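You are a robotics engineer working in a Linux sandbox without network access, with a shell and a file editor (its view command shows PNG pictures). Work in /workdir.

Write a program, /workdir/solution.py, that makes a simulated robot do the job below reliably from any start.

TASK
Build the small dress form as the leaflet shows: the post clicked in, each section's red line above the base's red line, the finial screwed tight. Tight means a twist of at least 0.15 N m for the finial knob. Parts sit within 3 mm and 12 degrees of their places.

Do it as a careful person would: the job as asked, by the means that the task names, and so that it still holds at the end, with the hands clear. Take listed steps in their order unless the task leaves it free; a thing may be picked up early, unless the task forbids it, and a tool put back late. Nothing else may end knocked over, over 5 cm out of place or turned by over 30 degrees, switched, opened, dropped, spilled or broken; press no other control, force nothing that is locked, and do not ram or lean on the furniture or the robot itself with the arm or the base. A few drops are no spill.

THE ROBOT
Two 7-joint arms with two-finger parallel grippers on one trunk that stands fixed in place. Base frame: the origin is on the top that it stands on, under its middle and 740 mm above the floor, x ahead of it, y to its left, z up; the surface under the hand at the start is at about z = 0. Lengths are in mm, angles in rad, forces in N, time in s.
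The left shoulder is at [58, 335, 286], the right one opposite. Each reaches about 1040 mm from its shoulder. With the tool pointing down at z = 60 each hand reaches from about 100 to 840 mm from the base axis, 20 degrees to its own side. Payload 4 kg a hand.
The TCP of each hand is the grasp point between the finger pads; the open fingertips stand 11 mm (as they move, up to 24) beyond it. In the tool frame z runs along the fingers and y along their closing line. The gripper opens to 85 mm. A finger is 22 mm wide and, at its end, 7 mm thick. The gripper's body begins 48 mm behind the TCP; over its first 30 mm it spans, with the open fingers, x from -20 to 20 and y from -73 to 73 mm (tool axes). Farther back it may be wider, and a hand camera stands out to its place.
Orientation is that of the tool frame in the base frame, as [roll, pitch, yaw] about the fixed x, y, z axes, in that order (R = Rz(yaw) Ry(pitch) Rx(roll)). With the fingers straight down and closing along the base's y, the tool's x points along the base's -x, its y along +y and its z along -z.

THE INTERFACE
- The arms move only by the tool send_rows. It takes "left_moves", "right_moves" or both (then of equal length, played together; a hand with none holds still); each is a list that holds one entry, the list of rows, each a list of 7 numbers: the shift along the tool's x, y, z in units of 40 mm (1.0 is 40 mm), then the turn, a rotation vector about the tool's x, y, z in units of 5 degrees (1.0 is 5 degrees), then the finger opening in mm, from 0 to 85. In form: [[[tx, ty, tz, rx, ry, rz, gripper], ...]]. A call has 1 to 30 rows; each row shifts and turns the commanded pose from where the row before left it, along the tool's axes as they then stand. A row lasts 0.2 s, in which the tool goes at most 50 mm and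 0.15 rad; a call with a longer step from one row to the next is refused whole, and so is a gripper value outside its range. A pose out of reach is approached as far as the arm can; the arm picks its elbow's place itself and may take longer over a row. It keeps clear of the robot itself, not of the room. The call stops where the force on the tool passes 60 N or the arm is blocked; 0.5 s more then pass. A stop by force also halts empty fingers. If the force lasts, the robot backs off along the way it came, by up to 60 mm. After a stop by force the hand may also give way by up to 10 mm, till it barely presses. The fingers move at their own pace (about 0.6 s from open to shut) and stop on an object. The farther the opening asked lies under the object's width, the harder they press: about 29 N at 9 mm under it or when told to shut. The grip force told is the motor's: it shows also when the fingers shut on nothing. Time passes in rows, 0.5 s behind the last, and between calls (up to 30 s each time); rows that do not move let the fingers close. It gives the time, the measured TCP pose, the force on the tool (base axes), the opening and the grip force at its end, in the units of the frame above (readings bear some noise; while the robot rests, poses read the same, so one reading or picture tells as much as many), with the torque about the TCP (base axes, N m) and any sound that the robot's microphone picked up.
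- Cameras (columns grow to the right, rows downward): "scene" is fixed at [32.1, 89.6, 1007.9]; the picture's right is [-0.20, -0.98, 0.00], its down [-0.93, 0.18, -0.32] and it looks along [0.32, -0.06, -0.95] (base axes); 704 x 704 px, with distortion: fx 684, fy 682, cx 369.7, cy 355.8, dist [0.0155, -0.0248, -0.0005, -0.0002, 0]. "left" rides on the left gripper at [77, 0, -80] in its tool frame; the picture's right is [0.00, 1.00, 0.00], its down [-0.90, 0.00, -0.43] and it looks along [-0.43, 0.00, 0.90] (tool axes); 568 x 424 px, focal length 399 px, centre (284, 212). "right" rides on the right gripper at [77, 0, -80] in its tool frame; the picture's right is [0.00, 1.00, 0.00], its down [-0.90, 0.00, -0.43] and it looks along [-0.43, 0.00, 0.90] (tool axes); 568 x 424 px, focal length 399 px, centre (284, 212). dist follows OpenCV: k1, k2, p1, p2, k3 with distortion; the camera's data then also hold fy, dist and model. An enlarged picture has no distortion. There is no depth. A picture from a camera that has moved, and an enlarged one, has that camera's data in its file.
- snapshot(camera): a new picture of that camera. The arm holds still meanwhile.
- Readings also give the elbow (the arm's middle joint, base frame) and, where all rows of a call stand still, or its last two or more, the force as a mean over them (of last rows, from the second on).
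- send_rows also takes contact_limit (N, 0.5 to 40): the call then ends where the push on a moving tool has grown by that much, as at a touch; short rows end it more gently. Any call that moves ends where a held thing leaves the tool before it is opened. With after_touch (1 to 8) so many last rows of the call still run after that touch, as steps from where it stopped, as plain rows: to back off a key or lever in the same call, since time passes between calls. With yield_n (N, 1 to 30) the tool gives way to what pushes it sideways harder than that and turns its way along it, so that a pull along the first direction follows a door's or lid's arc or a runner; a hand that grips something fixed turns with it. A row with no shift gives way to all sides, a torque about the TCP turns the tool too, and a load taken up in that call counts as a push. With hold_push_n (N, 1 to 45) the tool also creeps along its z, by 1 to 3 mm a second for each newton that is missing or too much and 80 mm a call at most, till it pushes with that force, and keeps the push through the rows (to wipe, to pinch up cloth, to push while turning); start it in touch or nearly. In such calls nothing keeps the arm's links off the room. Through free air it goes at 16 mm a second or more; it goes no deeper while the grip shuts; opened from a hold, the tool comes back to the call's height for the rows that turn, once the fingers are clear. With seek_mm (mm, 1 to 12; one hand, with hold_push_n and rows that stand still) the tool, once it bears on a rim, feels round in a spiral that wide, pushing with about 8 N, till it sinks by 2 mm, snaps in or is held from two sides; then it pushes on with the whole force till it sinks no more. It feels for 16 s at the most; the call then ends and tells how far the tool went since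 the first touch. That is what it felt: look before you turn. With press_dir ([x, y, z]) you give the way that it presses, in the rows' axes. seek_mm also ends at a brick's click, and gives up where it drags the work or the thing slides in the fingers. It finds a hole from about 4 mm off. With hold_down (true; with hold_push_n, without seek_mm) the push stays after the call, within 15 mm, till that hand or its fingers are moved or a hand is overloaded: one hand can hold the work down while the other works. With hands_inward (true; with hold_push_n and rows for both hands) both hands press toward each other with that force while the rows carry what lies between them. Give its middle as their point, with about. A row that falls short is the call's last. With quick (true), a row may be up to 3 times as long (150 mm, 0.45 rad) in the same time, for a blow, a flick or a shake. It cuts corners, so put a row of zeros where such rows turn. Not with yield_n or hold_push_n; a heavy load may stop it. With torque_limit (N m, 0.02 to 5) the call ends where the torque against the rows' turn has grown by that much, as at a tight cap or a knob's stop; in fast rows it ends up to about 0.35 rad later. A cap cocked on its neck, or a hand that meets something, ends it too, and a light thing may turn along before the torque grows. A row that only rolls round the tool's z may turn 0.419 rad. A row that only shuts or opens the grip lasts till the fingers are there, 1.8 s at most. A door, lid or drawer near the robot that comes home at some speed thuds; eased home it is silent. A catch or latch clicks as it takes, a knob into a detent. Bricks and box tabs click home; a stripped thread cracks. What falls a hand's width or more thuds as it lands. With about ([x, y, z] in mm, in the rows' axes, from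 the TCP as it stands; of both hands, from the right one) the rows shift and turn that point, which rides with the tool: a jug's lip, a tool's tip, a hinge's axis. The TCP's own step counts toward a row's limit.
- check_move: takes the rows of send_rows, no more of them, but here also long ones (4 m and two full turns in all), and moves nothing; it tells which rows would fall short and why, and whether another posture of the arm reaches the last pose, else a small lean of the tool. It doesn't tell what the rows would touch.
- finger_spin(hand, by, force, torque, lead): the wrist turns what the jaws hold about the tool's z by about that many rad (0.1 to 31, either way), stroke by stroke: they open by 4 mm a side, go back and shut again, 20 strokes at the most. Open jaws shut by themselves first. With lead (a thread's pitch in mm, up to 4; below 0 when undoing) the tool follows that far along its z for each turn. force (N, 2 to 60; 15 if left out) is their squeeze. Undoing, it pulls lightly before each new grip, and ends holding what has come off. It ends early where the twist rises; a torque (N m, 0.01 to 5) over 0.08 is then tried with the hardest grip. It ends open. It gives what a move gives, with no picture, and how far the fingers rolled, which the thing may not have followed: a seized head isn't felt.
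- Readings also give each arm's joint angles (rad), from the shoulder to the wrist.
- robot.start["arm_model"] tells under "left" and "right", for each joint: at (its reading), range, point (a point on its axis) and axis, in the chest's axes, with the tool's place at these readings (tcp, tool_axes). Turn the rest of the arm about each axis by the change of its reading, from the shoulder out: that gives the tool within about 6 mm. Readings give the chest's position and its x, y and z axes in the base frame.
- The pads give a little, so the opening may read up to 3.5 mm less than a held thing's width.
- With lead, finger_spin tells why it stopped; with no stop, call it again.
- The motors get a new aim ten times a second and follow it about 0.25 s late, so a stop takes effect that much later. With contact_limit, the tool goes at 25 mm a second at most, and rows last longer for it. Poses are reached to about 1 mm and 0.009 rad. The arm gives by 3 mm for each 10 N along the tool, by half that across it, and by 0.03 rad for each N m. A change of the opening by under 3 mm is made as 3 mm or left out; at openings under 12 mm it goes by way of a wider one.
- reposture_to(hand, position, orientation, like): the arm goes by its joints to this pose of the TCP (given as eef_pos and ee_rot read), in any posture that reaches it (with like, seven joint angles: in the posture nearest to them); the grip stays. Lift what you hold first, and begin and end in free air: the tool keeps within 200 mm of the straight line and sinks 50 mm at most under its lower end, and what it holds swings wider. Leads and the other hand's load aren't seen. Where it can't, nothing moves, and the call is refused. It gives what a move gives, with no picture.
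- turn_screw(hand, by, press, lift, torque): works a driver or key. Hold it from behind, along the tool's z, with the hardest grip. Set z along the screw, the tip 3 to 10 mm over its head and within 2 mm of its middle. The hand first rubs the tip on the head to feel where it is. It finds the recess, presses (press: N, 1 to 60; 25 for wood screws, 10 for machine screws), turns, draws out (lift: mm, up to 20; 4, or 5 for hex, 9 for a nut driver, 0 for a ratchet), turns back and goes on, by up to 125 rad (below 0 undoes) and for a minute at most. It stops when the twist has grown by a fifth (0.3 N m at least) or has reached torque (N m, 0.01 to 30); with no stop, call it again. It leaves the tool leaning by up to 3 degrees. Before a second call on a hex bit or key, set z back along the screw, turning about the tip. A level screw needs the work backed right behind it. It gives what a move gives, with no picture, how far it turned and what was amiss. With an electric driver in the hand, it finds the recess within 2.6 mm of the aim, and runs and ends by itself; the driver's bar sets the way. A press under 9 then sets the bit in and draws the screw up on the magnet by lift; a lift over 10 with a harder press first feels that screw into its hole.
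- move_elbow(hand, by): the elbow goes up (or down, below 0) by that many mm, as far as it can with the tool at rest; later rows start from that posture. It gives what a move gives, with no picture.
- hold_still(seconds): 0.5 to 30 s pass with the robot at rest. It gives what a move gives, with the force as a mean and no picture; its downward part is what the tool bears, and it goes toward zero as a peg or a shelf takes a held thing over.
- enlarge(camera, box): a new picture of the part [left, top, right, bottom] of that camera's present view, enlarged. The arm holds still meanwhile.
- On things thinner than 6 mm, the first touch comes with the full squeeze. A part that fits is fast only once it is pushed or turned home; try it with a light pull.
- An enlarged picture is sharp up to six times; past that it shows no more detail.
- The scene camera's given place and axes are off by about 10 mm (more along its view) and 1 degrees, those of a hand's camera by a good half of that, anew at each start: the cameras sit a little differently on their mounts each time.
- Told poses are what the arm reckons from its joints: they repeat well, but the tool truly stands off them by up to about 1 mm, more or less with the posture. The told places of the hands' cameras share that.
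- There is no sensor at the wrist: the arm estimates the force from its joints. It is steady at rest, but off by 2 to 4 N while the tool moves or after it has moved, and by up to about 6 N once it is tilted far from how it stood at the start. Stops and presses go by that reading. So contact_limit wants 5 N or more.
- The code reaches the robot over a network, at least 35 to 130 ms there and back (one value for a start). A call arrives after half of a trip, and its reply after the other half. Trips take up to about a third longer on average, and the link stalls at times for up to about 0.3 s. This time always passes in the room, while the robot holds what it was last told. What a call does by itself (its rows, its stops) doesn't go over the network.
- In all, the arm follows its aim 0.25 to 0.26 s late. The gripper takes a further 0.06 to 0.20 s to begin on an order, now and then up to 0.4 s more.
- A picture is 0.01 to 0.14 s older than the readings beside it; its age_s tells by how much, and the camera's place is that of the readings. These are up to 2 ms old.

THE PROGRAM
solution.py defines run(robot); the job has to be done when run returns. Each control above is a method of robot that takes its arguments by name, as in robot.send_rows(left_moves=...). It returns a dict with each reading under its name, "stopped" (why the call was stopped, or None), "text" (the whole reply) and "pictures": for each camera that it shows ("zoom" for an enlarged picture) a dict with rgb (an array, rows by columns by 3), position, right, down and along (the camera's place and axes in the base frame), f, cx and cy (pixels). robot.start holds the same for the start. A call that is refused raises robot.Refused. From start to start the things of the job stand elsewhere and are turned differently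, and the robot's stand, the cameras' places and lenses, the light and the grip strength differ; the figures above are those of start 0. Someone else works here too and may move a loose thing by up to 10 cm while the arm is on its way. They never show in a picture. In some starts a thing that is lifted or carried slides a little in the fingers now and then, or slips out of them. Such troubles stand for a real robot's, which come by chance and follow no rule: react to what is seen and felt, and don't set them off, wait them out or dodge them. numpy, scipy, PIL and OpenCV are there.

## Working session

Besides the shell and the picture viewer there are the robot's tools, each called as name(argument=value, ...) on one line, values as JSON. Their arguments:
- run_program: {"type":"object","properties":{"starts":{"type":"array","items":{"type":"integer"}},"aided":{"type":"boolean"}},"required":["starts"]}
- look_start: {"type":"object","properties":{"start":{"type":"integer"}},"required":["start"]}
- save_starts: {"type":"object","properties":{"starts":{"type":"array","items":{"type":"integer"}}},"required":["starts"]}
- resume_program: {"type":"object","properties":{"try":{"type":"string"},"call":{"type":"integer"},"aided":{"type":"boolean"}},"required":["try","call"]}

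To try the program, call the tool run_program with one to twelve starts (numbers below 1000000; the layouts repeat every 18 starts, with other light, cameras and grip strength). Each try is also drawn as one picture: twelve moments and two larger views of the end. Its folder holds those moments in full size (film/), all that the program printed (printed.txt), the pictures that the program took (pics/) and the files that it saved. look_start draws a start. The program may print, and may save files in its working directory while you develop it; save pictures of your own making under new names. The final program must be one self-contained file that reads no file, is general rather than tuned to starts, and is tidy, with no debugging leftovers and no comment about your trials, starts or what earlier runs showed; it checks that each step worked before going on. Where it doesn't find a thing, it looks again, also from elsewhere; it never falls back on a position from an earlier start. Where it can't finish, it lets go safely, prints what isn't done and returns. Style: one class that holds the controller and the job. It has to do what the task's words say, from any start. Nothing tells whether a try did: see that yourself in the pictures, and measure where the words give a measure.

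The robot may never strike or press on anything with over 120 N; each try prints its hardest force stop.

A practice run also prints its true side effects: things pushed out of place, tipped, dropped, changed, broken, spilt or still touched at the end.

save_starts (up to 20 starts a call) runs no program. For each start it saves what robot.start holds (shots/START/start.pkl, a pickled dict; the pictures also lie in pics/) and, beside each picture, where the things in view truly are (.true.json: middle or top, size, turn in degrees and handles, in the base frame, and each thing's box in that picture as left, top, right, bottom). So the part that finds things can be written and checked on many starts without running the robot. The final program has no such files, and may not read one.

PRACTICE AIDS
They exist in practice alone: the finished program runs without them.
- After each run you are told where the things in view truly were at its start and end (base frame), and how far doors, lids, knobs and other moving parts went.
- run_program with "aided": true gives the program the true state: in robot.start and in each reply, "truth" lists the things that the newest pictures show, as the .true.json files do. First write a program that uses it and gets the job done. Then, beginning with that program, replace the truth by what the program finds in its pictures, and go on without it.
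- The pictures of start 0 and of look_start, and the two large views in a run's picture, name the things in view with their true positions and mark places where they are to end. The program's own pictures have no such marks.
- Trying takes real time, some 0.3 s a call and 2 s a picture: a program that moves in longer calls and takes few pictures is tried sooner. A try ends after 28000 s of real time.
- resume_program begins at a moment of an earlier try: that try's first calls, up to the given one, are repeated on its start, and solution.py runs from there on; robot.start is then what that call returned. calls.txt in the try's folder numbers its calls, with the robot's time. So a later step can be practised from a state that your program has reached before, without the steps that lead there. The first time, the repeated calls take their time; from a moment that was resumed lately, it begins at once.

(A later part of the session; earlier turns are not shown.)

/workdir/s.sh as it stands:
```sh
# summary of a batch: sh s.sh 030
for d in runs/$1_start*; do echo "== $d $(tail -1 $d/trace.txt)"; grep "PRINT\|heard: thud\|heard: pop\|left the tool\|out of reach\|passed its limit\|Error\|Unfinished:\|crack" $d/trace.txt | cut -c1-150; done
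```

```bash
cd /workdir && cat d_look.py
```

```text
    # Looking

    def view(self, point, yaw, lean, distance):
        """The tool pose from which the camera looks at a point."""
        tool = leaning(yaw, lean)
        camera = tool @ LENS
        return frame(tool[:3, :3], point - camera[:3, 2] * distance - camera[:3, 3])

    def face(self, hand, point, yaw, lean, distance):
        """Aims the camera at a point, from about the direction given."""
        ways = np.array(list(itertools.product((0, -20, 20, -45, 45, -75, 75), (0, -10, 10))))
        goals = [self.view(point, yaw + more, lean + up, distance) for more, up in ways]
        return self.go_to_any(hand, goals, np.abs(ways) @ (0.04, 0.1))

    def park(self, hand):
        if abs(self.aim[hand][1, 3]) < 440 or self.aim[hand][2, 3] < 400:
            self.go_to_any(hand, [leaning(-yaw * SIDE[hand], 0, (250, 470 * SIDE[hand], 430)) for yaw in (0, 60, 120)])

    def look(self, hand, point=None, radius=None):
        """A picture with the material of each pixel."""
        shot = self.picture(hand, point, radius)
        if hand not in self.table:
            self.table[hand] = table_colour(shot)
        shot.labels = np.where(unmasked(shot), materials(shot, self.table[hand]), UNSEEN)
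        shot.labels[[0, -1]] = shot.labels[:, [0, -1]] = UNSEEN
        return shot

    def map_room(self, shots):
        """Places the leaflet, which leans back from its lower edge, and keeps the arms off the walls round it."""
        sheets = []
        for shot in shots:
            areas = ndimage.label(ndimage.binary_opening(np.isin(shot.labels, (PAPER, STEEL)), np.ones((7, 7))))[0]
            white = np.bincount(areas.ravel(), (shot.labels == PAPER).ravel()) > 1500
            paper = rays(shot, np.argwhere(white[areas] & (areas > 0))[:, ::-1], 0)
            paper = paper[(paper[:, 0] > 280) & (np.abs(paper[:, 1]) < 420)]
            if len(paper) > 1000:
                turned = {angle: carry(spun(-angle), paper) for angle in range(-12, 13)}
                edges = {angle: points[points[:, 0] < np.percentile(points[:, 0], 0.2) + 15] for angle, points in turned.items()}
                angle = max(edges, key=lambda angle: len(edges[angle]))
                x, y, _ = edges[angle].T
                sheet = sheet_points((np.percentile(x, 10) - 4, y.min() - 8, 0), (0, np.ptp(y) + 16, 0), (135, 0, 265), 10)
                sheets.append(carry(spun(angle), sheet))
        if not sheets:
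            raise Unfinished("the leaflet is not in sight")
        leaflet = np.vstack(sheets)
        self.room = np.vstack([leaflet, sheet_points((leaflet[:, 0].mean() + 120, -900, 0), (0, 1800, 0), (0, 0, 1000), 20),
                               sheet_points((-100, min(leaflet[:, 1].min() - 400, -600), 0), (1000, 0, 0), (0, 0, 1000), 20)])

    def map_ground(self, shots):
        """Adds what the pictures show of the boards and of the cloth that lies about."""
        cells = np.dstack([*(np.indices(GRID_SHAPE) * CELL + GRID[:, None, None]), np.full(GRID_SHAPE, 5.0)])
        for shot in shots:
            self.sightings += [labels_at(shot, cells) == material for material in (TABLE, WOOD)]
        nearest = ndimage.distance_transform_edt(self.sightings.sum(0) == 0, return_distances=False, return_indices=True)
        board = ndimage.binary_opening((self.sightings[1] > self.sightings[0])[tuple(nearest)], np.ones((9, 9)))
        self.floor = BOARD * ndimage.binary_dilation(board, np.ones((5, 5)))
        space = np.array([cells[::5, ::5] + UP * height for height in (5, 35, 65, 95)])
        seen = np.array([labels_at(shot, space) for shot in shots])
        cloth = (seen == BLUE).any(0) & np.isin(seen, (BLUE, STEEL, BLACK, UNSEEN)).all(0) & ((seen != UNSEEN).sum(0) > 1)
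        self.room = np.vstack([self.room, space[np.logical_and.accumulate(ndimage.binary_opening(cloth, np.ones((1, 3, 3))))]])

    def loose(self):
        return [name for name in ORDER if name not in self.built]

    def covers(self, name):
        """The other parts of the form, which may hide some of this one, in its own frame."""
        return [(other, inv(self.poses[name]) @ self.poses[other]) for other in ("base", *self.built) if other != name]

    def place(self, name, pose):
        """Notes where a part is. The base stands level, and what is built on it goes along."""
        if name == "base":
            pose = frame(at=pose[:3, 3] * [1, 1, 0]) @ spun(np.degrees(np.arctan2(pose[1, 0], pose[0, 0])))
            self.poses.update({other: pose @ relative for other, relative in self.covers(name)})
        self.poses[name] = pose

    def calibrate(self, hand):
        """Finds how the camera sits on the hand, from views of the base all round; tells whether they agree."""
        middle, views = carry(self.poses["base"], 20 * UP), []
        for yaw, lean, distance in ((150, 25, 400), (150, 0, 270), (90, 0, 270), (30, 0, 270), (-30, 0, 270), (-60, -20, 300)):
            if self.face(hand, middle, -SIDE[hand] * yaw, lean, distance):
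                shot = self.picture(hand, middle, 100)
                pose, score = fit("base", self.poses["base"], [shot], (15, 15, 15, 2, 2, 5), (16, 10, 6, 3, 2, 1.2, 1))
                if score > 0.42:
                    views.append((shot.tool @ LENS, inv(shot.camera) @ pose @ lift(20)))
        if len(views) < 4:
            return False

        def misses(x):
            base = inv(frame(turn(UP * x[8]) @ self.poses["base"][:3, :3], (x[6], x[7], 20)))
            gaps = np.array([untwist(base @ told @ twist(x[:6]) @ seen) for told, seen in views])
            return np.concatenate([(gaps * [1, 1, 0.5, 50, 50, 100]).ravel(), x[:6] * np.repeat([0.05, 25], 3)])

        answer = least_squares(misses, [0] * 6 + [*middle[:2], 0], loss="soft_l1", f_scale=0.5)
        self.mounts[hand] = twist(answer.x[:6])
        self.place("base", frame(turn(UP * answer.x[8]) @ self.poses["base"][:3, :3], (*answer.x[6:8], 0)))
        return np.sort(np.abs(answer.fun[:-6]).reshape(-1, 6).max(1))[-2] < 2.5

    def survey(self, middle, yaw, names):
        """Looks at the table round `middle` from above and from two sides, and tells which of the parts it finds."""
        hand = HANDS[int(middle[1] < 0)]
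        self.park(OTHER[hand])
        if not self.face(hand, np.array([*middle[:2], 0.0]), yaw, 25, 620):
            return []
        wide = [self.look(hand)]
        tree, marks = self.obstacles(hand, *(ORDER if "base" in names else self.loose()), "base"), []
        for kind in ([name for name in kind if name in names] for kind in KINDS):
            for name in kind:
                for place in places(name, wide[0], tree, len(kind) + 1):
                    if all(mark.kind != kind or norm(mark.place - place) > SHAPES[name].span for mark in marks):
                        radius = 1.1 * SHAPES[name].span + 22
                        marks.append(SimpleNamespace(kind=kind, place=place, radius=radius, shots=[self.look(hand, place, radius)]))
        if marks and "base" not in names:
            for side in (90 * SIDE[hand], -90 * SIDE[hand]):
                if self.face(hand, np.mean([mark.place for mark in marks], 0), side, -10, 480):
                    wide.append(self.look(hand))
                    for mark in marks:
                        if labels_at(wide[-1], mark.place) != UNSEEN:
                            mark.shots.append(self.look(hand, mark.place, mark.radius))
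            self.map_ground(wide)
        covers = self.covers("base") if "base" in names else []
        results = [(*recognise(name, mark.place, mark.shots, covers), name) for mark in marks for name in mark.kind]
        found = {}
        for score, pose, name in sorted(results, key=lambda result: -result[0]):
            at = carry(pose, SHAPES[name].middle)
            if score > (0.36 if name == "post" else 0.42) and name not in found and at[2] < 75 and all(norm(at - other) > 20 for other in found.values()):
                lowest = carry(pose, SHAPES[name].skin)[:, 2].min()
                sunk = BOARD * (lowest > BOARD / 2) - lowest
                found[name] = at
                self.place(name, lift(sunk * (abs(sunk) < 4 and name != "post")) @ pose)
        return list(found)

    def search(self, wanted, near=None):
        """Looks over the table, first round `near`, until it has seen the wanted parts."""
        wanted = set(wanted)
        stations = [((x, side * y), side * yaw) for x, y, yaw in ((310, 240, 0), (260, 380, -60), (400, 330, 0), (270, 60, -90))
                    for side in (1, -1)]
        if near is not None:
            near = np.clip(near[:2], (260, -420), (420, 420))
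            stations = [(near, 0), (near, -90 * np.sign(near[1])), *sorted(stations, key=lambda station: norm(near - station[0]))]
        for middle, yaw in stations:
            names = [name for kind in KINDS if wanted & set(kind) for name in kind if name not in self.built]
            wanted -= set(self.survey(middle, yaw, names))
            if not wanted:
                return
        raise Mishap("cannot find the " + " and the ".join(sorted(wanted)))

    def get_bearings(self):
        """Maps the room, finds the base, calibrates both cameras on it and finds the other parts."""
        for hand in HANDS:
            self.glide(hand, lift(max(0, 420 - self.aim[hand][2, 3])) @ self.aim[hand])
        self.room = np.vstack([sheet_points((570, -900, 0), (0, 1800, 0), (0, 0, 1000), 20),
                               sheet_points((0, -900, 280), (0, 1800, 0), (600, 0, 0), 20)])
        shots = []
        for hand in HANDS:
            self.park(OTHER[hand])
            self.face(hand, np.array([330, 200 * SIDE[hand], 0]), 0, 25, 620)
            shots.append(self.look(hand))
        self.map_room(shots)
        self.search(["base"], np.array([300, -10]))
        for hand in HANDS[::-1]:
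            self.park(OTHER[hand])
            if not self.calibrate(hand):
                self.search(["base"], self.poses["base"][:3, 3])
                self.calibrate(hand)
        for hand, shot in zip(HANDS, shots):
            shot.camera = shot.camera @ self.mounts[hand]
        self.map_room(shots)
        found = self.survey((310, 240), 0, SECTIONS) + self.survey((310, -240), 0, ("post", "disc", "finial"))
        if set(ORDER) - set(found):
            self.search(set(ORDER) - set(found), np.array([260, 380 if set(SECTIONS) - set(found) else -380]))
        cradle = carry(self.poses["post"], list(itertools.product((-14, 0, 14), [0], (35, 122, 200))))
        self.room = np.vstack([self.room, cradle[cradle[:, 2] > 22], cradle[cradle[:, 2] > 22] - 10 * UP])
```

```bash
cd /workdir && cat e_job.py
```

```text
    def close_up(self, hand, name, pose):
        shape = SHAPES[name]
        return self.picture(hand, carry(pose, shape.middle), 1.15 * shape.span + 8)

    def stereo(self, hand, point, radius):
        """Two pictures of a place, from either side of where the hand stands."""
        start, shots = self.aim[hand], []
        for side in (-20, 20):
            self.glide(hand, start @ frame(at=(0, side, 0)), 14)
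            shots.append(self.picture(hand, point, radius))
        return shots

    def watch(self, hand, point, radius):
        """Two pictures of a place, from directions far apart that the other arm does not block."""
        goals = np.array([self.view(point, yaw, lean, 320) for yaw in range(0, 360, 20) for lean in (-40, -25, 70, 85)])
        eyes = (goals @ LENS)[:, :3, 3]
        gaps = cKDTree(self.arm_points(OTHER[hand])).query(np.linspace(point, eyes, 25)[5:])[0].min(0)
        bearings = unit(eyes[:, :2] - point[:2])
        alike, first, shots = 12 * (bearings @ bearings.T) ** 4, None, []
        for _ in range(2):
            (cost,), (q,) = self.rate(hand, self.obstacles(hand), goals[None, :, None], [[self.opening[hand]]])
            cost += np.maximum(45 - gaps, 0) / 5
            first = self.travel(hand, goals, cost + (alike[first] if shots else (alike + cost).min(1)), q)
            if first is None:
                raise Mishap("there is no view of it")
            shots.append(self.picture(hand, point, radius))
        return shots

    def measure(self, name, pose, shots, doubt, covers=()):
        """Fits a part's pose to pictures, starting `doubt` mm or so from it."""
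        swing = min(15, 70 * doubt / SHAPES[name].span)
        reaches = [reach for reach in (12, 8, 5, 3, 2, 1.5, 1, 1) if reach <= 2 * doubt]
        return fit(name, pose, shots, (doubt, doubt, doubt, swing, swing, 1.5 * doubt), reaches, covers)

    # Planning

    def seat(self, name):
        """Where a part sits in the finished form."""
        below = ORDER[1:ORDER.index(name)]
        return self.poses["base"] @ lift(SOCKET_FLOOR + COLLAR * (name != "post") + sum(SHAPES[part].height for part in below))

    def entry(self, name):
        """How far over its seat a part is clear of what it goes into or onto."""
        return (SOCKET_RIM if name == "post" else SOCKET_FLOOR + SHAPES["post"].height) - self.seat(name)[2, 3]

    def rate_grips(self, hand, name, choice, places, rise, taking):
        """Cost and posture for each grip at each place, to take the part up there or to put it down."""
        routes = np.array([[[lift(rise) @ tool, lift(rise / 2) @ tool, tool, tool @ lift(-BACK_OFF)]
                            for tool in places @ grip.pose] for grip in choice])
        return self.rate(hand, self.obstacles(hand, name), routes[:, :, ::-1] if taking else routes,
                         [(grip.width, grip.gape) for grip in choice])

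    def free_spots(self, name, near):
        """Flat, free places where a part can be set down, the nearest first."""
        radius = SHAPES[name].radii.max()
        size = int(2 * (radius + 10) / CELL)
        flat = ndimage.maximum_filter(self.floor, size) == ndimage.minimum_filter(self.floor, size)
        cells = np.argwhere((flat & (self.sightings.sum(0) > 0))[::8, ::8]) * 8
        spots = np.column_stack([cells * CELL + GRID, self.floor[tuple(cells.T)]])
        spots = spots[(np.abs(spots[:, :2] - (340, 0)) < (180, 450)).all(1)]
        spots = spots[self.obstacles("left", name).query(spots + 20 * UP)[0] > radius + 35]
        chosen = []
        for spot in spots[np.argsort(norm(spots - near, axis=1))]:
            if all(norm(spot - other) > 75 for other in chosen):
                chosen.append(spot)
        return np.array(chosen[:12])

    def standing_places(self, name, hand, grip):
        """Places to stand a part up, from which this hand can take it by this grip, and their costs."""
        pose, round_part = self.poses[name], len(SYMMETRY[name]) > 1
        spots = self.free_spots(name, pose[:3, 3])
        places = np.array([frame(at=spot) @ yaw for spot in spots for yaw in ROUND[::2]])
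        costs = self.rate_grips(hand, name, [grip], places, 60, True)[0].reshape(len(spots), -1)
        costs[:] = costs.min(1, keepdims=True) if round_part else costs
        costs = (costs + norm(spots - pose[:3, 3], axis=1)[:, None] / 400).ravel()
        tilts = [np.eye(4)]
        if not round_part and pose[2, 2] < 0.7:
            tilts += [spun(angle, axis) for axis in ((1, 0, 0), (0, 1, 0)) for angle in (-40, -32, 32, 40)]
        tilts = np.array([lift(-carry(tilt, SHAPES[name].skin)[:, 2].min()) @ tilt for tilt in tilts])
        good = np.argsort(costs)[:84 if round_part else 24]
        return (places[good, None] @ tilts).reshape(-1, 4, 4), (costs[good, None] + 8 * (1 - tilts[:, 2, 2])).ravel()

    def lying_places(self, name, pose):
        """Places to lay a part down as it lies in `pose`, but handier, and their costs."""
        shape, (turns, heights) = SHAPES[name], rests(name)
        handy = np.array([380, 150 * np.sign(pose[1, 3]), 0])
        rest = (turns[:, 2, :3] @ (pose @ SYMMETRY[name])[:, 2, :3].T).max(1).argmax()
        lying = lift(heights[rest]) @ turns[rest] @ ROUND[:1 if name in SECTIONS else None:6]
        places = np.vstack([frame(at=spot) @ yaw @ lying for spot in self.free_spots(name, handy)[:6] for yaw in ROUND[::3]])
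        gaps = self.obstacles("left", name).query(carry(places, shape.skin[::20]))[0].min(1)
        return places, np.where(gaps > 20, norm(places[:, :3, 3] - handy, axis=1) / 100, np.inf)

    def plan(self, name, shunned):
        """The next leg for a part: hand, grip, and where to set it down for a new grip (None: onto the form)."""
        choice, turns = grips(name), SYMMETRY[name]
        costs = np.array([grip.cost for grip in choice])
        fitting = np.array([grip.pose[2, 2] < (-0.99 if name == "finial" else 0) for grip in choice])
        take, put = {}, {}
        for hand in HANDS:
            take[hand] = self.rate_grips(hand, name, choice, self.poses[name] @ turns, 60, True)[0].min(1) + costs
            take[hand] += [2 * shunned.count((hand, i)) for i in range(len(choice))]
            put[hand] = np.full(len(choice), np.inf)
            put[hand][fitting] = self.rate_grips(hand, name, list(itertools.compress(choice, fitting)),
                                                 self.seat(name) @ turns, self.entry(name) + HOVER, False)[0].min(1)
        legs = [(cost, hand, i, None) for hand in HANDS for i, cost in enumerate(take[hand] + put[hand])]
        least, last_hand, last = min((cost, hand, i) for hand in HANDS for i, cost in enumerate(put[hand] + costs))
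        for detour in () if self.begun(name, self.poses[name]) else (2, 8)[name == "post":]:
            if min(leg[0] for leg in legs) > least + detour + 2:
                places, onward = (self.standing_places(name, last_hand, choice[last]) if detour == 2
                                  else self.lying_places(name, self.poses[name]))
                for hand in HANDS:
                    for i in filter(lambda i: np.isfinite(take[hand][i]), np.argsort(take[hand])[:5]):
                        row = self.rate_grips(hand, name, [choice[i]], places, 60, False)[0][0] + onward
                        legs.append((take[hand][i] + row.min() + least + detour, hand, i, places[row.argmin()]))
        cost, *leg = min(legs, key=lambda leg: leg[0])
        if np.isinf(cost):
            raise Mishap("no hand can get at it")
        return leg

    # Handling

    def nudge(self, hand, goal, stride, limit):
        """Glides on through a passing rise of force, but not against a lasting one; tells whether it got there."""
        if self.glide(hand, goal, stride, contact_limit=limit):
            return True
        self.glide(hand, frame(at=3 * unit(self.aim[hand][:3, 3] - goal[:3, 3])) @ self.aim[hand], 3)
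        return self.glide(hand, goal, stride, contact_limit=limit)

    def take(self, hand, name, grip):
        """Closes the fingers on a part, looking at it again on the way in."""
        pose, shape = self.poses[name], SHAPES[name]
        covers = self.covers(name) if self.begun(name, pose) else []
        (cost,), (q,) = self.rate_grips(hand, name, [grip], pose @ SYMMETRY[name], 60, True)
        self.busy = hand
        self.jaws(hand, grip.gape)
        way = self.travel(hand, pose @ SYMMETRY[name] @ grip.pose @ lift(-BACK_OFF), cost, q)
        if way is None:
            raise Mishap("the way to it is barred")
        pose = pose @ SYMMETRY[name][way]
        shots = self.stereo(hand, carry(pose, shape.middle), 1.15 * shape.span + 12)
        for back, doubt in ((30, 4), (0, 2), (0, 1.5)):
            pose, score = self.measure(name, pose, shots, doubt, covers)
            if score < 0.3 or norm(carry(pose, shape.middle) - carry(self.poses[name], shape.middle)) > 12:
                raise Mishap("it is no longer where it was")
            if back and not self.glide(hand, pose @ grip.pose @ lift(-BACK_OFF), 14):
                raise Mishap("it is out of reach")
            if not self.nudge(hand, pose @ grip.pose @ lift(-back), 5, 10):
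                raise Mishap("something is in the fingers' way")
            if doubt > 1.5:
                shots.append(self.close_up(hand, name, pose))
                if self.measure(name, pose, shots[-1:], 2, covers)[1] < 0.25:
                    raise Mishap("it is no longer where it was")
        width = self.jaws(hand, 0)
        if not -9 < width - grip.width < 4:
            raise Mishap("the fingers did not close on it")
        if name in SECTIONS:
            self.jaws(hand, width - EASE)
        self.held = SimpleNamespace(hand=hand, name=name, grip=grip, width=width, origin=pose, pose=inv(self.aim[hand]) @ pose)
        del self.poses[name]

    def carried(self):
        return self.aim[self.held.hand] @ self.held.pose

    def hold_in(self, shots):
        """Measures how the held part sits between the pads, where it may have slid or swung."""
        held, tool = self.held, self.aim[self.held.hand]
        pose, score = self.measure(held.name, self.carried(), shots, 4)
        if score < 0.5:
            slides = [frame(at=(x, 0, z)) @ spun(angle, (0, 1, 0))
                      for x, z in ((0, 0), (-8, 0), (8, 0), (0, 8)) for angle in (-12, 0, 12)]
            fits = [self.measure(held.name, tool @ slide @ held.pose, shots, 4) for slide in slides]
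            pose, score = max([(pose, score + 0.03), *fits], key=lambda result: result[1])
        if score < 0.22:
            raise Mishap("it does not sit in the fingers as it should")
        held.pose = inv(tool) @ pose

    def check_hold(self):
        """Looks at the held part with the same hand's camera, which tells only the larger slides."""
        shots = [self.close_up(self.held.hand, self.held.name, self.carried())]
        if self.measure(self.held.name, self.carried(), shots, 2)[1] < 0.4:
            self.hold_in(shots)

    def hoist(self):
        held = self.held
        rise = self.entry(held.name) + HOVER - self.height() if self.begun(held.name, held.origin) else 60
        self.glide(held.hand, lift(rise) @ self.aim[held.hand], 10)
        self.check_hold()

    def bring(self, places, rise):
        """Carries the held part to `rise` over the easiest of the places, and tells which that is."""
        held = self.held
        grip = SimpleNamespace(pose=inv(held.pose), width=held.grip.width, gape=held.grip.gape)
        for spare in (1.5, 8):
            (cost,), (q,) = self.rate_grips(held.hand, held.name, [grip], lift(spare) @ places, rise - spare, False)
            way = self.travel(held.hand, lift(rise) @ places @ grip.pose, cost, q)
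            if way is not None:
                return places[way]
        raise Mishap("the way on is barred")

    def steer(self, pose, stride, limit):
        """Moves the held part straight to a pose; tells whether it got there without touching."""
        return self.nudge(self.held.hand, pose @ inv(self.held.pose), stride, limit)

    def release(self):
        held = self.held
        self.poses[held.name], self.held = self.carried(), None
        self.withdraw(held.hand, held.grip.gape)

    def withdraw(self, hand, gape):
        """Opens the fingers and backs them off, unless that leads toward something."""
        self.jaws(hand, gape)
        tools = self.aim[hand] @ np.array([lift(0), lift(-BACK_OFF)])
        before, after = self.hand_gap(self.obstacles(hand), tools, hand_balls(round(gape)))
        if after > min(before, 0):
            self.glide(hand, tools[1], 12)

    def set_down(self, place):
        """Lowers the held part onto a place on the table or a board, and lets go."""
        if self.steer(lift(5) @ place, 5, 8):
            self.steer(lift(-5) @ place, 0.8, 5)
        self.release()

    def put_back(self):
        """Lays the held part down where it came from, or else on a free spot."""
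        held = self.held
        self.park(OTHER[held.hand])
        try:
            place = self.bring(held.origin[None], 60) if not self.begun(held.name, held.origin) else None
        except Mishap:
            place = None
        if place is None:
            places, costs = self.lying_places(held.name, held.origin)
            place = self.bring(places[np.isfinite(costs)], 60)
        self.set_down(place)

    # The steps of the leaflet

    def height(self):
        """How far the held part is over its seat."""
        return (self.carried() - self.seat(self.held.name))[2, 3]

    def lower(self, height, stride, limit):
        """Moves the held part straight down to a height over its seat; tells whether it is there."""
        if self.height() > height:
            self.steer(lift(height - self.height()) @ self.carried(), stride, limit)
        return self.height() < height + 1

    def press(self, force, **options):
        """Pushes the held part straight down."""
        hand = self.held.hand
        self.rest(hand, 3, hold_push_n=force, press_dir=(-self.aim[hand][2, :3]).tolist(), **options)
        self.aim[hand] = frame(self.aim[hand][:3, :3], self.state[hand + "_eef_pos"])

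    def watch_foot(self, hand, name, pose):
        shape = SHAPES[name]
        return self.watch(hand, carry(pose, UP * min(shape.height / 4, 15)), min(2.4 * shape.span, 75))

    def line_up(self, turned):
        """Brings the held part to just over its entry, by what the free hand's camera shows of it and of the form."""
        held = self.held
        anchor, entry = "base" if held.name == "post" else "post", self.entry(held.name)
        for _ in range(3):
            shots = self.watch_foot(OTHER[held.hand], held.name, lift(-10) @ self.carried())
            found, score = fit(anchor, self.poses[anchor], shots, (4, 4, 1, 0.05, 0.05, 0.3), (8, 5, 3, 2, 1.5, 1, 1),
                               self.covers(anchor))
            if score < 0.25:
                raise Mishap(f"the {anchor} is no longer where it was")
            self.place("base", found @ inv(self.poses[anchor]) @ self.poses["base"])
            self.hold_in(shots)
            goal = lift(entry + HOVER) @ self.seat(held.name) @ turned
            near = shift(held.name, self.carried(), goal) < 7
            self.park(OTHER[held.hand])
            self.steer(goal, 5, 10)
            if near:
                return self.lower(entry + 3, 3, 8)
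        raise Mishap("it cannot be lined up")

    def click_post(self):
        """Feels the held post into the base and pushes until it clicks; tells whether it did."""
        self.clicked = False
        if not self.lower(6, 1.5, 7):
            self.press(15, seek_mm=3)
        for force in (30, 42):
            if self.height() < 10 and not self.clicked:
                self.press(force)
        return self.clicked

    def thread(self):
        """Lowers the held part over the post until it rests on its seat; tells whether it did."""
        hand, engaged = self.held.hand, max(2, self.entry(self.held.name) - STUD - 4)
        for _ in range(4):
            if self.lower(engaged, 1.5, 6) and self.lower(5, 4, 12):
                self.glide(hand, lift(-3 - self.height()) @ self.aim[hand], 1, contact_limit=7)
                return True
            self.press(8, seek_mm=3)
        return False

    def spin(self, hand, by, torque):
        reply = self.note(self.robot.finger_spin(hand=hand, by=by, force=15, lead=1.0, torque=torque))
        return "rose to the torque" in reply["text"]

    def screw(self):
        """Sets the held finial on the stud and turns it until it is tight; tells whether it found the stud."""
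        held = self.held
        self.lower(2, 0.7, 5)
        if self.height() > 8.5:
            self.press(8, seek_mm=3)
        if self.height() > 8.5:
            return False
        self.held = None
        self.tight = any(self.spin(held.hand, 25, 0.21) for _ in range(5))
        self.spin(held.hand, 3, 0.3)
        return True

    def mount(self):
        """Puts the held part on the form and lets go of it."""
        held = self.held
        step = {"post": self.click_post, "finial": self.screw}.get(held.name, self.thread)
        hover = self.entry(held.name) + HOVER
        if not (self.begun(held.name, held.origin) and step()):
            self.hoist()
            turned = inv(self.seat(held.name)) @ self.bring(self.seat(held.name) @ SYMMETRY[held.name], hover)
            for _ in range(3):
                self.line_up(turned)
                if step():
                    break
                self.glide(held.hand, lift(hover - self.height()) @ self.aim[held.hand], 5)
            else:
                raise Mishap("it does not go into its place")
        self.poses[held.name], self.held = self.seat(held.name), None
        self.withdraw(held.hand, held.grip.gape)

    def begun(self, name, pose):
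        """Whether a part in this pose is on the form, however loosely."""
        off = inv(self.seat(name)) @ pose
        return norm(off[:2, 3]) < 8 and off[2, 2] > 0.9 and off[2, 3] > -5

    def done(self, name):
        off = inv(self.seat(name)) @ self.poses[name]
        return (self.begun(name, self.poses[name]) and off[2, 3] < 3 and (name not in SECTIONS or off[0, 0] > 0.985)
                and {"post": self.clicked, "finial": self.tight}.get(name, True))

    def locate(self, name):
        """Finds where a part has got to: on its seat, caught on the stud, or somewhere on the table."""
        near = self.poses.get(name, self.aim[self.busy])[:3, 3]
        self.park(self.busy)
        for height in (0, self.entry(name) - STUD)[:1 + (name in SECTIONS)]:
            self.poses[name] = start = lift(height) @ self.seat(name)
            shots = self.watch_foot(OTHER[self.busy], name, start)
            for guess in (start, lift(5) @ start, *(start @ spun(angle) for angle in (-20, 20) if height)):
                self.poses[name], score = self.measure(name, guess, shots, 4, self.covers(name))
                if score > 0.3 and self.begun(name, self.poses[name]):
                    return
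        del self.poses[name]
        self.search([name], near)

    def recover(self, name):
        """Empties the hand, gets it clear, and finds the base and the part anew."""
        if self.held:
            self.put_back()
        else:
            self.withdraw(self.busy, self.opening[self.busy] or 45)
        base = self.poses["base"]
        self.search(["base"], base[:3, 3])
        if norm((self.poses["base"] - base)[:3, 3]) < 5:
            self.place("base", base)
        self.locate(name)

    def advance(self, name, shunned):
        """Takes a part one leg on: onto the form, or to a place on the table where it gets a new grip."""
        for hand in HANDS:
            self.park(hand)
        hand, choice, place = self.plan(name, shunned)
        shunned.append((hand, choice))
        self.take(hand, name, grips(name)[choice])
        if place is None:
            self.mount()
            self.locate(name)
            return
        self.hoist()
        self.bring(place[None], 60)
        self.check_hold()
        self.set_down(place)
        shunned.pop()
        if place[2, 2] < 0.99:
            self.search([name], place[:3, 3])

    def install(self, name):
        shunned, mishaps, astray = [], [], False
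        for _ in range(24):
            try:
                self.recover(name) if astray else self.advance(name, shunned)
                astray = False
            except Mishap as mishap:
                mishaps.append(str(mishap))
                if mishaps.count(mishaps[-1]) > 4:
                    raise Unfinished(f"{name}: {mishap}") from None
                print(f"{name}: {mishap}; trying again")
                astray = True
            if not astray and self.done(name):
                self.poses[name] = self.seat(name)
                self.built.append(name)
                return
        raise Unfinished(f"the {name} would not go on")

    def build(self):
        self.get_bearings()
        for name in ORDER:
            self.install(name)
        for hand in HANDS:
            self.park(hand)
```

```bash
cd /workdir && cat tw.py e8.py f14.py f15.py; sh s.sh 030
```

```text
import pickle, time
np.set_printoptions(precision=2,suppress=True,linewidth=200)
NAMES={'dress form base':'base','form post':'post','neck disc':'disc','finial knob':'finial',**{n+' section':n for n in SECTIONS}}
def true_pose(name,t):
    R=spun(t['yaw'])
    if name=='post' and t['tilt']>45: R=R@spun(90,(1,0,0))
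    if name=='finial' and t['tilt']>45: R=R@spun(t['tilt'],(0,1,0))
    return frame(at=t['centre'])@R@lift(-SHAPES[name].height/2)
def true_world(b,T):
    b.poses={NAMES[n]:true_pose(NAMES[n],t) for n,t in T.items() if n in NAMES}
    xy=np.moveaxis(np.indices(GRID_SHAPE),0,-1)*CELL+GRID; room=[]
    for n,t in T.items():
        if 'board' in n:
            l=(xy-t['centre'][:2])@spun(t['yaw'])[:2,:2]; b.floor[(np.abs(l)<np.array(t['size'][:2])/2+4).all(-1)]=9
        if 'leaflet' in n:
            u,s=np.meshgrid(np.linspace(-210,210,43),np.linspace(0,1,30)); 
            room.append(carry(frame(at=[*t['centre'][:2],0])@spun(t['yaw']),np.column_stack([u.ravel(),-96.5+135*s.ravel(),265*s.ravel()])))
            y,z=np.meshgrid(np.arange(-900,900,20),np.arange(0,1000,20)); room.append(np.column_stack([y.ravel()*0+t['centre'][0]+93,y.ravel(),z.ravel()]))
        if 'shorts' in n:
            c=np.array(t['corners'],float); u,v=[a.ravel()[:,None] for a in np.meshgrid(*[np.linspace(0,1,20)]*2)]
            p=(c[0]*(1-u)+c[1]*u)*(1-v)+(c[3]*(1-u)+c[2]*u)*v
            room+=[p*[1,1,0]+UP*z for z in (20,60,100)]
    x,z=np.meshgrid(np.arange(-100,900,20),np.arange(0,1000,20)); room.append(np.column_stack([x.ravel(),x.ravel()*0+T['post parts board']['centre'][1]-445,z.ravel()]))
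    b.room=np.vstack(room)

TR=[]
def say(*a): TR.append(' '.join(str(x) for x in a))
def extra(r): return [l.replace("the force on the tool changed by as much as was asked; the commanded pose now lies on the row's line, as far along as the tool got",'contact')[:260] for l in r['text'].split('\n') if l and not any(l.startswith(k) for k in('chest','left_','right_','time_s','left joints','right joints','truth','head pan','stops so far'))]
def brief(b,h,tag=''):
    r=b.state; say(' ',tag,'t',r['time_s'],h,r[h+'_eef_pos'],'F',r[h+'_force'],'w',r[h+'_width'],r[h+'_finger_force'],'q',r[h+'_joint angles'])
def draw(name,pose,shot,covers=()):
    im=np.ascontiguousarray(shot.rgb).copy()
    tc=inv(shot.camera)@pose; P,_,K=outline(SHAPES[name],inv(tc)[:3,3],covers); L=carry(tc,P)
    for uv,kind in zip(pixels(shot,L[L[:,2]>20]),K[L[:,2]>20]):
        if np.abs(uv).max()<3000: cv2.circle(im,tuple(int(round(x*16)) for x in uv),14,[(0,255,255),(0,255,0),(255,255,0),(255,0,255)][kind],-1,cv2.LINE_AA,4)
    return im
def sheet(ims,out,cols=3):
    from PIL import Image
    ims=[cv2.resize(i,(ims[0].shape[1],ims[0].shape[0])) for i in ims]; ims+=[ims[0]*0]*(-len(ims)%cols)
    Image.fromarray(np.vstack([np.hstack(ims[i:i+cols]) for i in range(0,len(ims),cols)])).save(out)
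def desc(p):
    yaw=np.degrees(np.arctan2(p[0,1],-p[1,1])); R=(spun(-yaw)@p); return f'y{yaw:.0f} L{np.degrees(np.arctan2(R[0,2],-R[2,2])):.0f} {p[:3,3].round()}'
def pd(name,p): return f"{carry(p,UP*SHAPES[name].height/2).round(1)} tilt {np.degrees(np.arccos(np.clip(p[2,2],-1,1))):.1f} yaw {np.degrees(np.arctan2(p[1,0],p[0,0])):.1f}"
def deg(p): return untwist(p)*[1,1,1,57.3,57.3,57.3]
LOG=[]
def log(tag,name,pose,shot,score,covers=()):
    im=draw(name,pose,shot,covers); cv2.putText(im,f'{len(LOG)} {tag} {score:.2f}',(5,26),0,.9,(255,255,0),2); LOG.append(cv2.resize(im,(426,318),interpolation=cv2.INTER_AREA))
def flush():
    for i in range(0,len(LOG),12): sheet(LOG[i:i+12],f'log{i//12}.png',4)
    open('trace.txt','w').write('\n'.join(TR)+'\n')
def dump(b): return {k:v for k,v in vars(b).items() if k not in('robot','state','links','chest')}
def save(b,f='state.pkl'): pickle.dump(dump(b),open(f,'wb'))
def load_shot(path,width,mount=np.eye(4)):
    import json
    from PIL import Image
    j=json.load(open(path+'.json')); axes=Rotation.from_matrix(np.column_stack([j['right'],j['down'],j['along']])).as_matrix(); told=frame(axes,j['position'])
    return SimpleNamespace(rgb=np.array(Image.open(path+'.png').convert('RGB')),tool=told@inv(LENS),camera=told@mount,f=j['f'],cache={},centre=np.array([j['cx'],j['cy']])-.5,width=width)
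class Spy:
    def __init__(s,r): s.r=r; s.start=r.start; s.Refused=r.Refused; s.n=0; s.T={t['name']:t for t in r.start.get('truth',[])}; s.t=0
    def __getattr__(s,k):
        def f(**kw):
            s.n+=1
            try: r=getattr(s.r,k)(**kw)
            except s.Refused as e: say('     ! refused',k,str(e)[:200]); raise
            s.t=r.get('time_s',s.t); x=extra(r) if k not in('snapshot','enlarge') else []
            if x or r.get('stopped'): say('     !',s.n,s.t,k,x or r['stopped'])
            for t in r.get('truth',[]): s.T[t['name']]=t
            return r
        return f
def trace(*names):
    for n in names:
        def w(s,*a,_f=getattr(DressFormBuilder,n),_n=n,**k):
            show=lambda x: x if isinstance(x,(str,int,float,list,tuple,bool,np.bool_)) or x is None else x.round() if getattr(x,'ndim',0)==1 else '.'
            say(f'[{s.robot.n} t{s.robot.t:.0f}]',_n,*map(show,a)); r=_f(s,*a,**k)
            if r is not None: say('   ->',_n,show(r))
            return r
        setattr(DressFormBuilder,n,w)
_rec=recognise
def recognise(name,place,shots,covers=()):
    s,p=_rec(name,place,shots,covers)
    if s>.33: say('    rec',name,len(shots),round(s,2),pd(name,p))
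    return s,p
def data(n):
    import glob
    return pickle.load(open(glob.glob(f'/workdir/runs/*_start{n}/data.pkl')[0],'rb'))
COLS=np.array([(0,110,0),(255,200,150),(150,150,0),(220,100,40),(120,0,120),(255,230,0),(255,0,0),(0,0,0),(0,200,255),(230,230,230),(0,0,255),(90,90,90)],np.uint8)
def plot(b,T=None):
    im=np.dstack([b.floor*12+60*(b.sightings.sum(0)>0)]*3).astype(np.uint8); px=lambda p:((np.atleast_2d(p)[:,:2]-GRID)/CELL).round().astype(int).clip(0,np.array(GRID_SHAPE)-1).T
    im[tuple(px(b.room))]=(80,160,255)
    for n,p in b.poses.items(): im[tuple(px(carry(p,SHAPES[n].skin)))]=COLS[SHAPES[n].paint]
    im=np.ascontiguousarray(im)
    for n,t in (T or {}).items():
        if 'size' in t and ('board' in n or 'leaflet' in n):
            c=carry(frame(at=t['centre'])@spun(t['yaw']),np.array([(1,1,0),(1,-1,0),(-1,-1,0),(-1,1,0)])*t['size']/2); cv2.polylines(im,[px(c).T[:,::-1].astype(np.int32)],True,(0,255,0),1)
        if 'corners' in t: cv2.polylines(im,[px(np.array(t['corners'])).T[:,::-1].astype(np.int32)],True,(0,255,0),1)
    return im[50:420,90:810][::-1,::-1]
def boot(robot,n,st):
    r=Spy(robot); r.start={**pickle.load(open(f'/workdir/shots/{n%18}/start.pkl','rb')),**robot.start}
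    b=DressFormBuilder(r); vars(b).update(pickle.load(open('/workdir/runs/'+st,'rb'))); return r,b
trace('survey','search','take','bring','set_down','click_post','thread','screw','locate','recover','put_back','install','spin','line_up')
D=DressFormBuilder
_fit=fit; QUIET=[0]
def note_fit(who,name,pose,p,s,shots,covers=()):
    m=frame(at=SHAPES[name].middle); say('    fit',len(LOG),who,name,len(shots),f'{s:.2f}',deg(inv(pose@m)@p@m),pd(name,p))
    for sh in (shots if who in('line_up','locate','hold_in') else shots[-1:]): log(who,name,p,sh,s,covers)
LAST={}
def fit(name,pose,shots,slack,reaches,covers=(),leeway=.5):
    import sys
    p,s=_fit(name,pose,shots,slack,reaches,covers,leeway); who=sys._getframe(1).f_code.co_name
    if who=='measure': who=sys._getframe(2).f_code.co_name
    LAST[id(p)]=(s,p)
    if who not in('settle','<listcomp>','<genexpr>','calibrate','hold_in') and not(who=='take' and len(shots) in(1,3) and s>.4): note_fit(who,name,pose,p,s,shots,covers)
    return p,s
def wrap(n,after):
    f=getattr(D,n)
    def w(s,*a,**k):
        r=f(s,*a,**k); after(s,r,*a,**k); return r
    setattr(D,n,w)
def tru(s,name):
    return [(t['centre'],t['yaw'],t['tilt']) for k,t in s.robot.T.items() if NAMES.get(k)==name]
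_hi=D.hold_in
def hi(s,shots):
    p0=s.carried()
    try: _hi(s,shots)
    except Mishap: note_fit('hold_in',s.held.name,p0,p0,0,shots); raise
    note_fit('hold_in',s.held.name,p0,s.carried(),_fit(s.held.name,s.carried(),shots,[.01]*6,(1,))[1],shots)
D.hold_in=hi
wrap('plan',lambda s,r,name,sh:say('  plan',r[0],desc(grips(name)[r[1]].pose),'w',round(grips(name)[r[1]].width,1),None if r[2] is None else pd(name,r[2])))
wrap('jaws',lambda s,r,h,o:s.state[h+'_finger_force']>.5 and say('    jaws',round(o,1),r,s.state[h+'_finger_force']))
wrap('press',lambda s,r,*a,**k:say('    press',a,k,s.carried()[:3,3],round(s.height(),1),s.state[s.held.hand+'_force']))
wrap('steer',lambda s,r,p,*a:say('    steer',r,p[:3,3],(s.carried()[:3,3]-p[:3,3]).round(1),s.state[s.held.hand+'_force']))
_rel=D.release
def rel(s): say('    release',s.carried()[:3,3],s.state[s.held.hand+'_force']); _rel(s)
D.release=rel
_ins=D.install
def ins(s,name):
    save(s,f'state_{name}.pkl'); _ins(s,name); say('TRUE',name,tru(s,name),'want',pd(name,s.seat(name)))
D.install=ins
NM=[0]
def print(*a):
    say('PRINT',*a); NM[0]+=1
    if NM[0]>5: raise RuntimeError('too many')
def run(robot):
    import traceback
    r=Spy(robot); b=DressFormBuilder(r); t0=time.process_time()
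    try: b.build()
    except Exception: say(traceback.format_exc())
    finally: say('END calls',r.n,'t',r.t,'cpu',round(time.process_time()-t0),b.built); save(b); flush()
class Fake:
    def __init__(s,n): s.start=pickle.load(open(f'shots/{n}/start.pkl','rb'))
def offline(n,st):
    b=DressFormBuilder(Fake(n)); vars(b).update(pickle.load(open(st,'rb')))
    for h in HANDS:
        g=leaning(-60*SIDE[h],0,(250,470*SIDE[h],430)); c,q=b.reach(h,cKDTree(STAND),g[None,None]); b.state=dict(b.state); b.state[h+'_joint angles']=q[0]; b.aim[h]=g
    return b
b=offline(2,'runs/028_start2/state_bust.pkl')
h,i,pl=b.plan('bust',[]); g=grips('bust')[i]; print(h,desc(g.pose))
c,q=b.rate_grips(h,'bust',[g],b.seat('bust')[None],b.entry('bust')+20,False); print(c,q)
q=q[0]
for z in (130,110,90,50,0):
    q,_=b.solve(h,q,(lift(z)@b.seat('bust')@g.pose)[None],8); t,p,_=b.chain(h,q); print(z,q,p[0,[1,3,5]].round().tolist(),b.arm_gap(h,b.obstacles(h,'bust'),q))
exec(open('f14.py').read().split("b=offline")[0])
for n in (3,5):
    b=offline(n,f'runs/024_start{n}/state.pkl')
    for name in ORDER[:-1]: b.poses[name]=b.seat(name); b.built.append(name)
    name='finial'; P=b.poses[name]; print(n,pd(name,P),P[:3,2])
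    pl,c=b.lying_places(name,P); print(len(pl),np.isfinite(c).sum(),pd(name,pl[0]),b.free_spots(name,np.array([380,-150,0])).tolist())
    for g in grips(name)[-3:]:
        row=b.rate_grips('right',name,[g],pl,60,False)[0][0]; print(desc(g.pose),np.isfinite(row).sum(),(row+c).min())
    for k in range(4):
        try: h,i,pl=b.plan(name,[])
        except Mishap as e: print('FAIL'); break
        print(h,desc(grips(name)[i].pose),None if pl is None else pd(name,pl))
        if pl is None: break
        b.poses[name]=pl
== runs/030_start0 END calls 494 t 1208.7 cpu 140 ['post', 'hip', 'waist', 'bust', 'shoulder', 'disc', 'finial']
     ! 238 494.6 reposture_to ['heard: thud', 'stopped (left hand): the held thing left the tool; the commanded pose is now the measured one']
PRINT bust: it slipped out of the fingers; trying again
== runs/030_start1 END calls 540 t 1374.6 cpu 165 ['post', 'hip', 'waist', 'bust', 'shoulder', 'disc', 'finial']
PRINT hip: it is no longer where it was; trying again
PRINT bust: there is no view of it; trying again
== runs/030_start3 END calls 837 t 2000.8 cpu 265 ['post', 'hip', 'waist', 'bust', 'shoulder', 'disc', 'finial']
PRINT post: there is no view of it; trying again
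PRINT post: something is in the fingers' way; trying again
PRINT post: there is no view of it; trying again
PRINT post: the way to it is barred; trying again
     ! 514 1117.2 send_rows ['stopped in row 6 (right hand): the held thing left the tool; the commanded pose is now the measured one']
PRINT bust: it slipped out of the fingers; trying again
== runs/030_start5 END calls 750 t 1794.0 cpu 331 ['post', 'hip', 'waist', 'bust', 'shoulder', 'disc', 'finial']
     ! 133 273.7 send_rows ["right hand out of reach, approached as far as the arm can: row 3 (row 3: the arm would meet the robot's body; short by 6.
PRINT waist: the way on is barred; trying again
PRINT waist: the way on is barred; trying again
PRINT waist: the way on is barred; trying again
PRINT waist: the way on is barred; trying again
```

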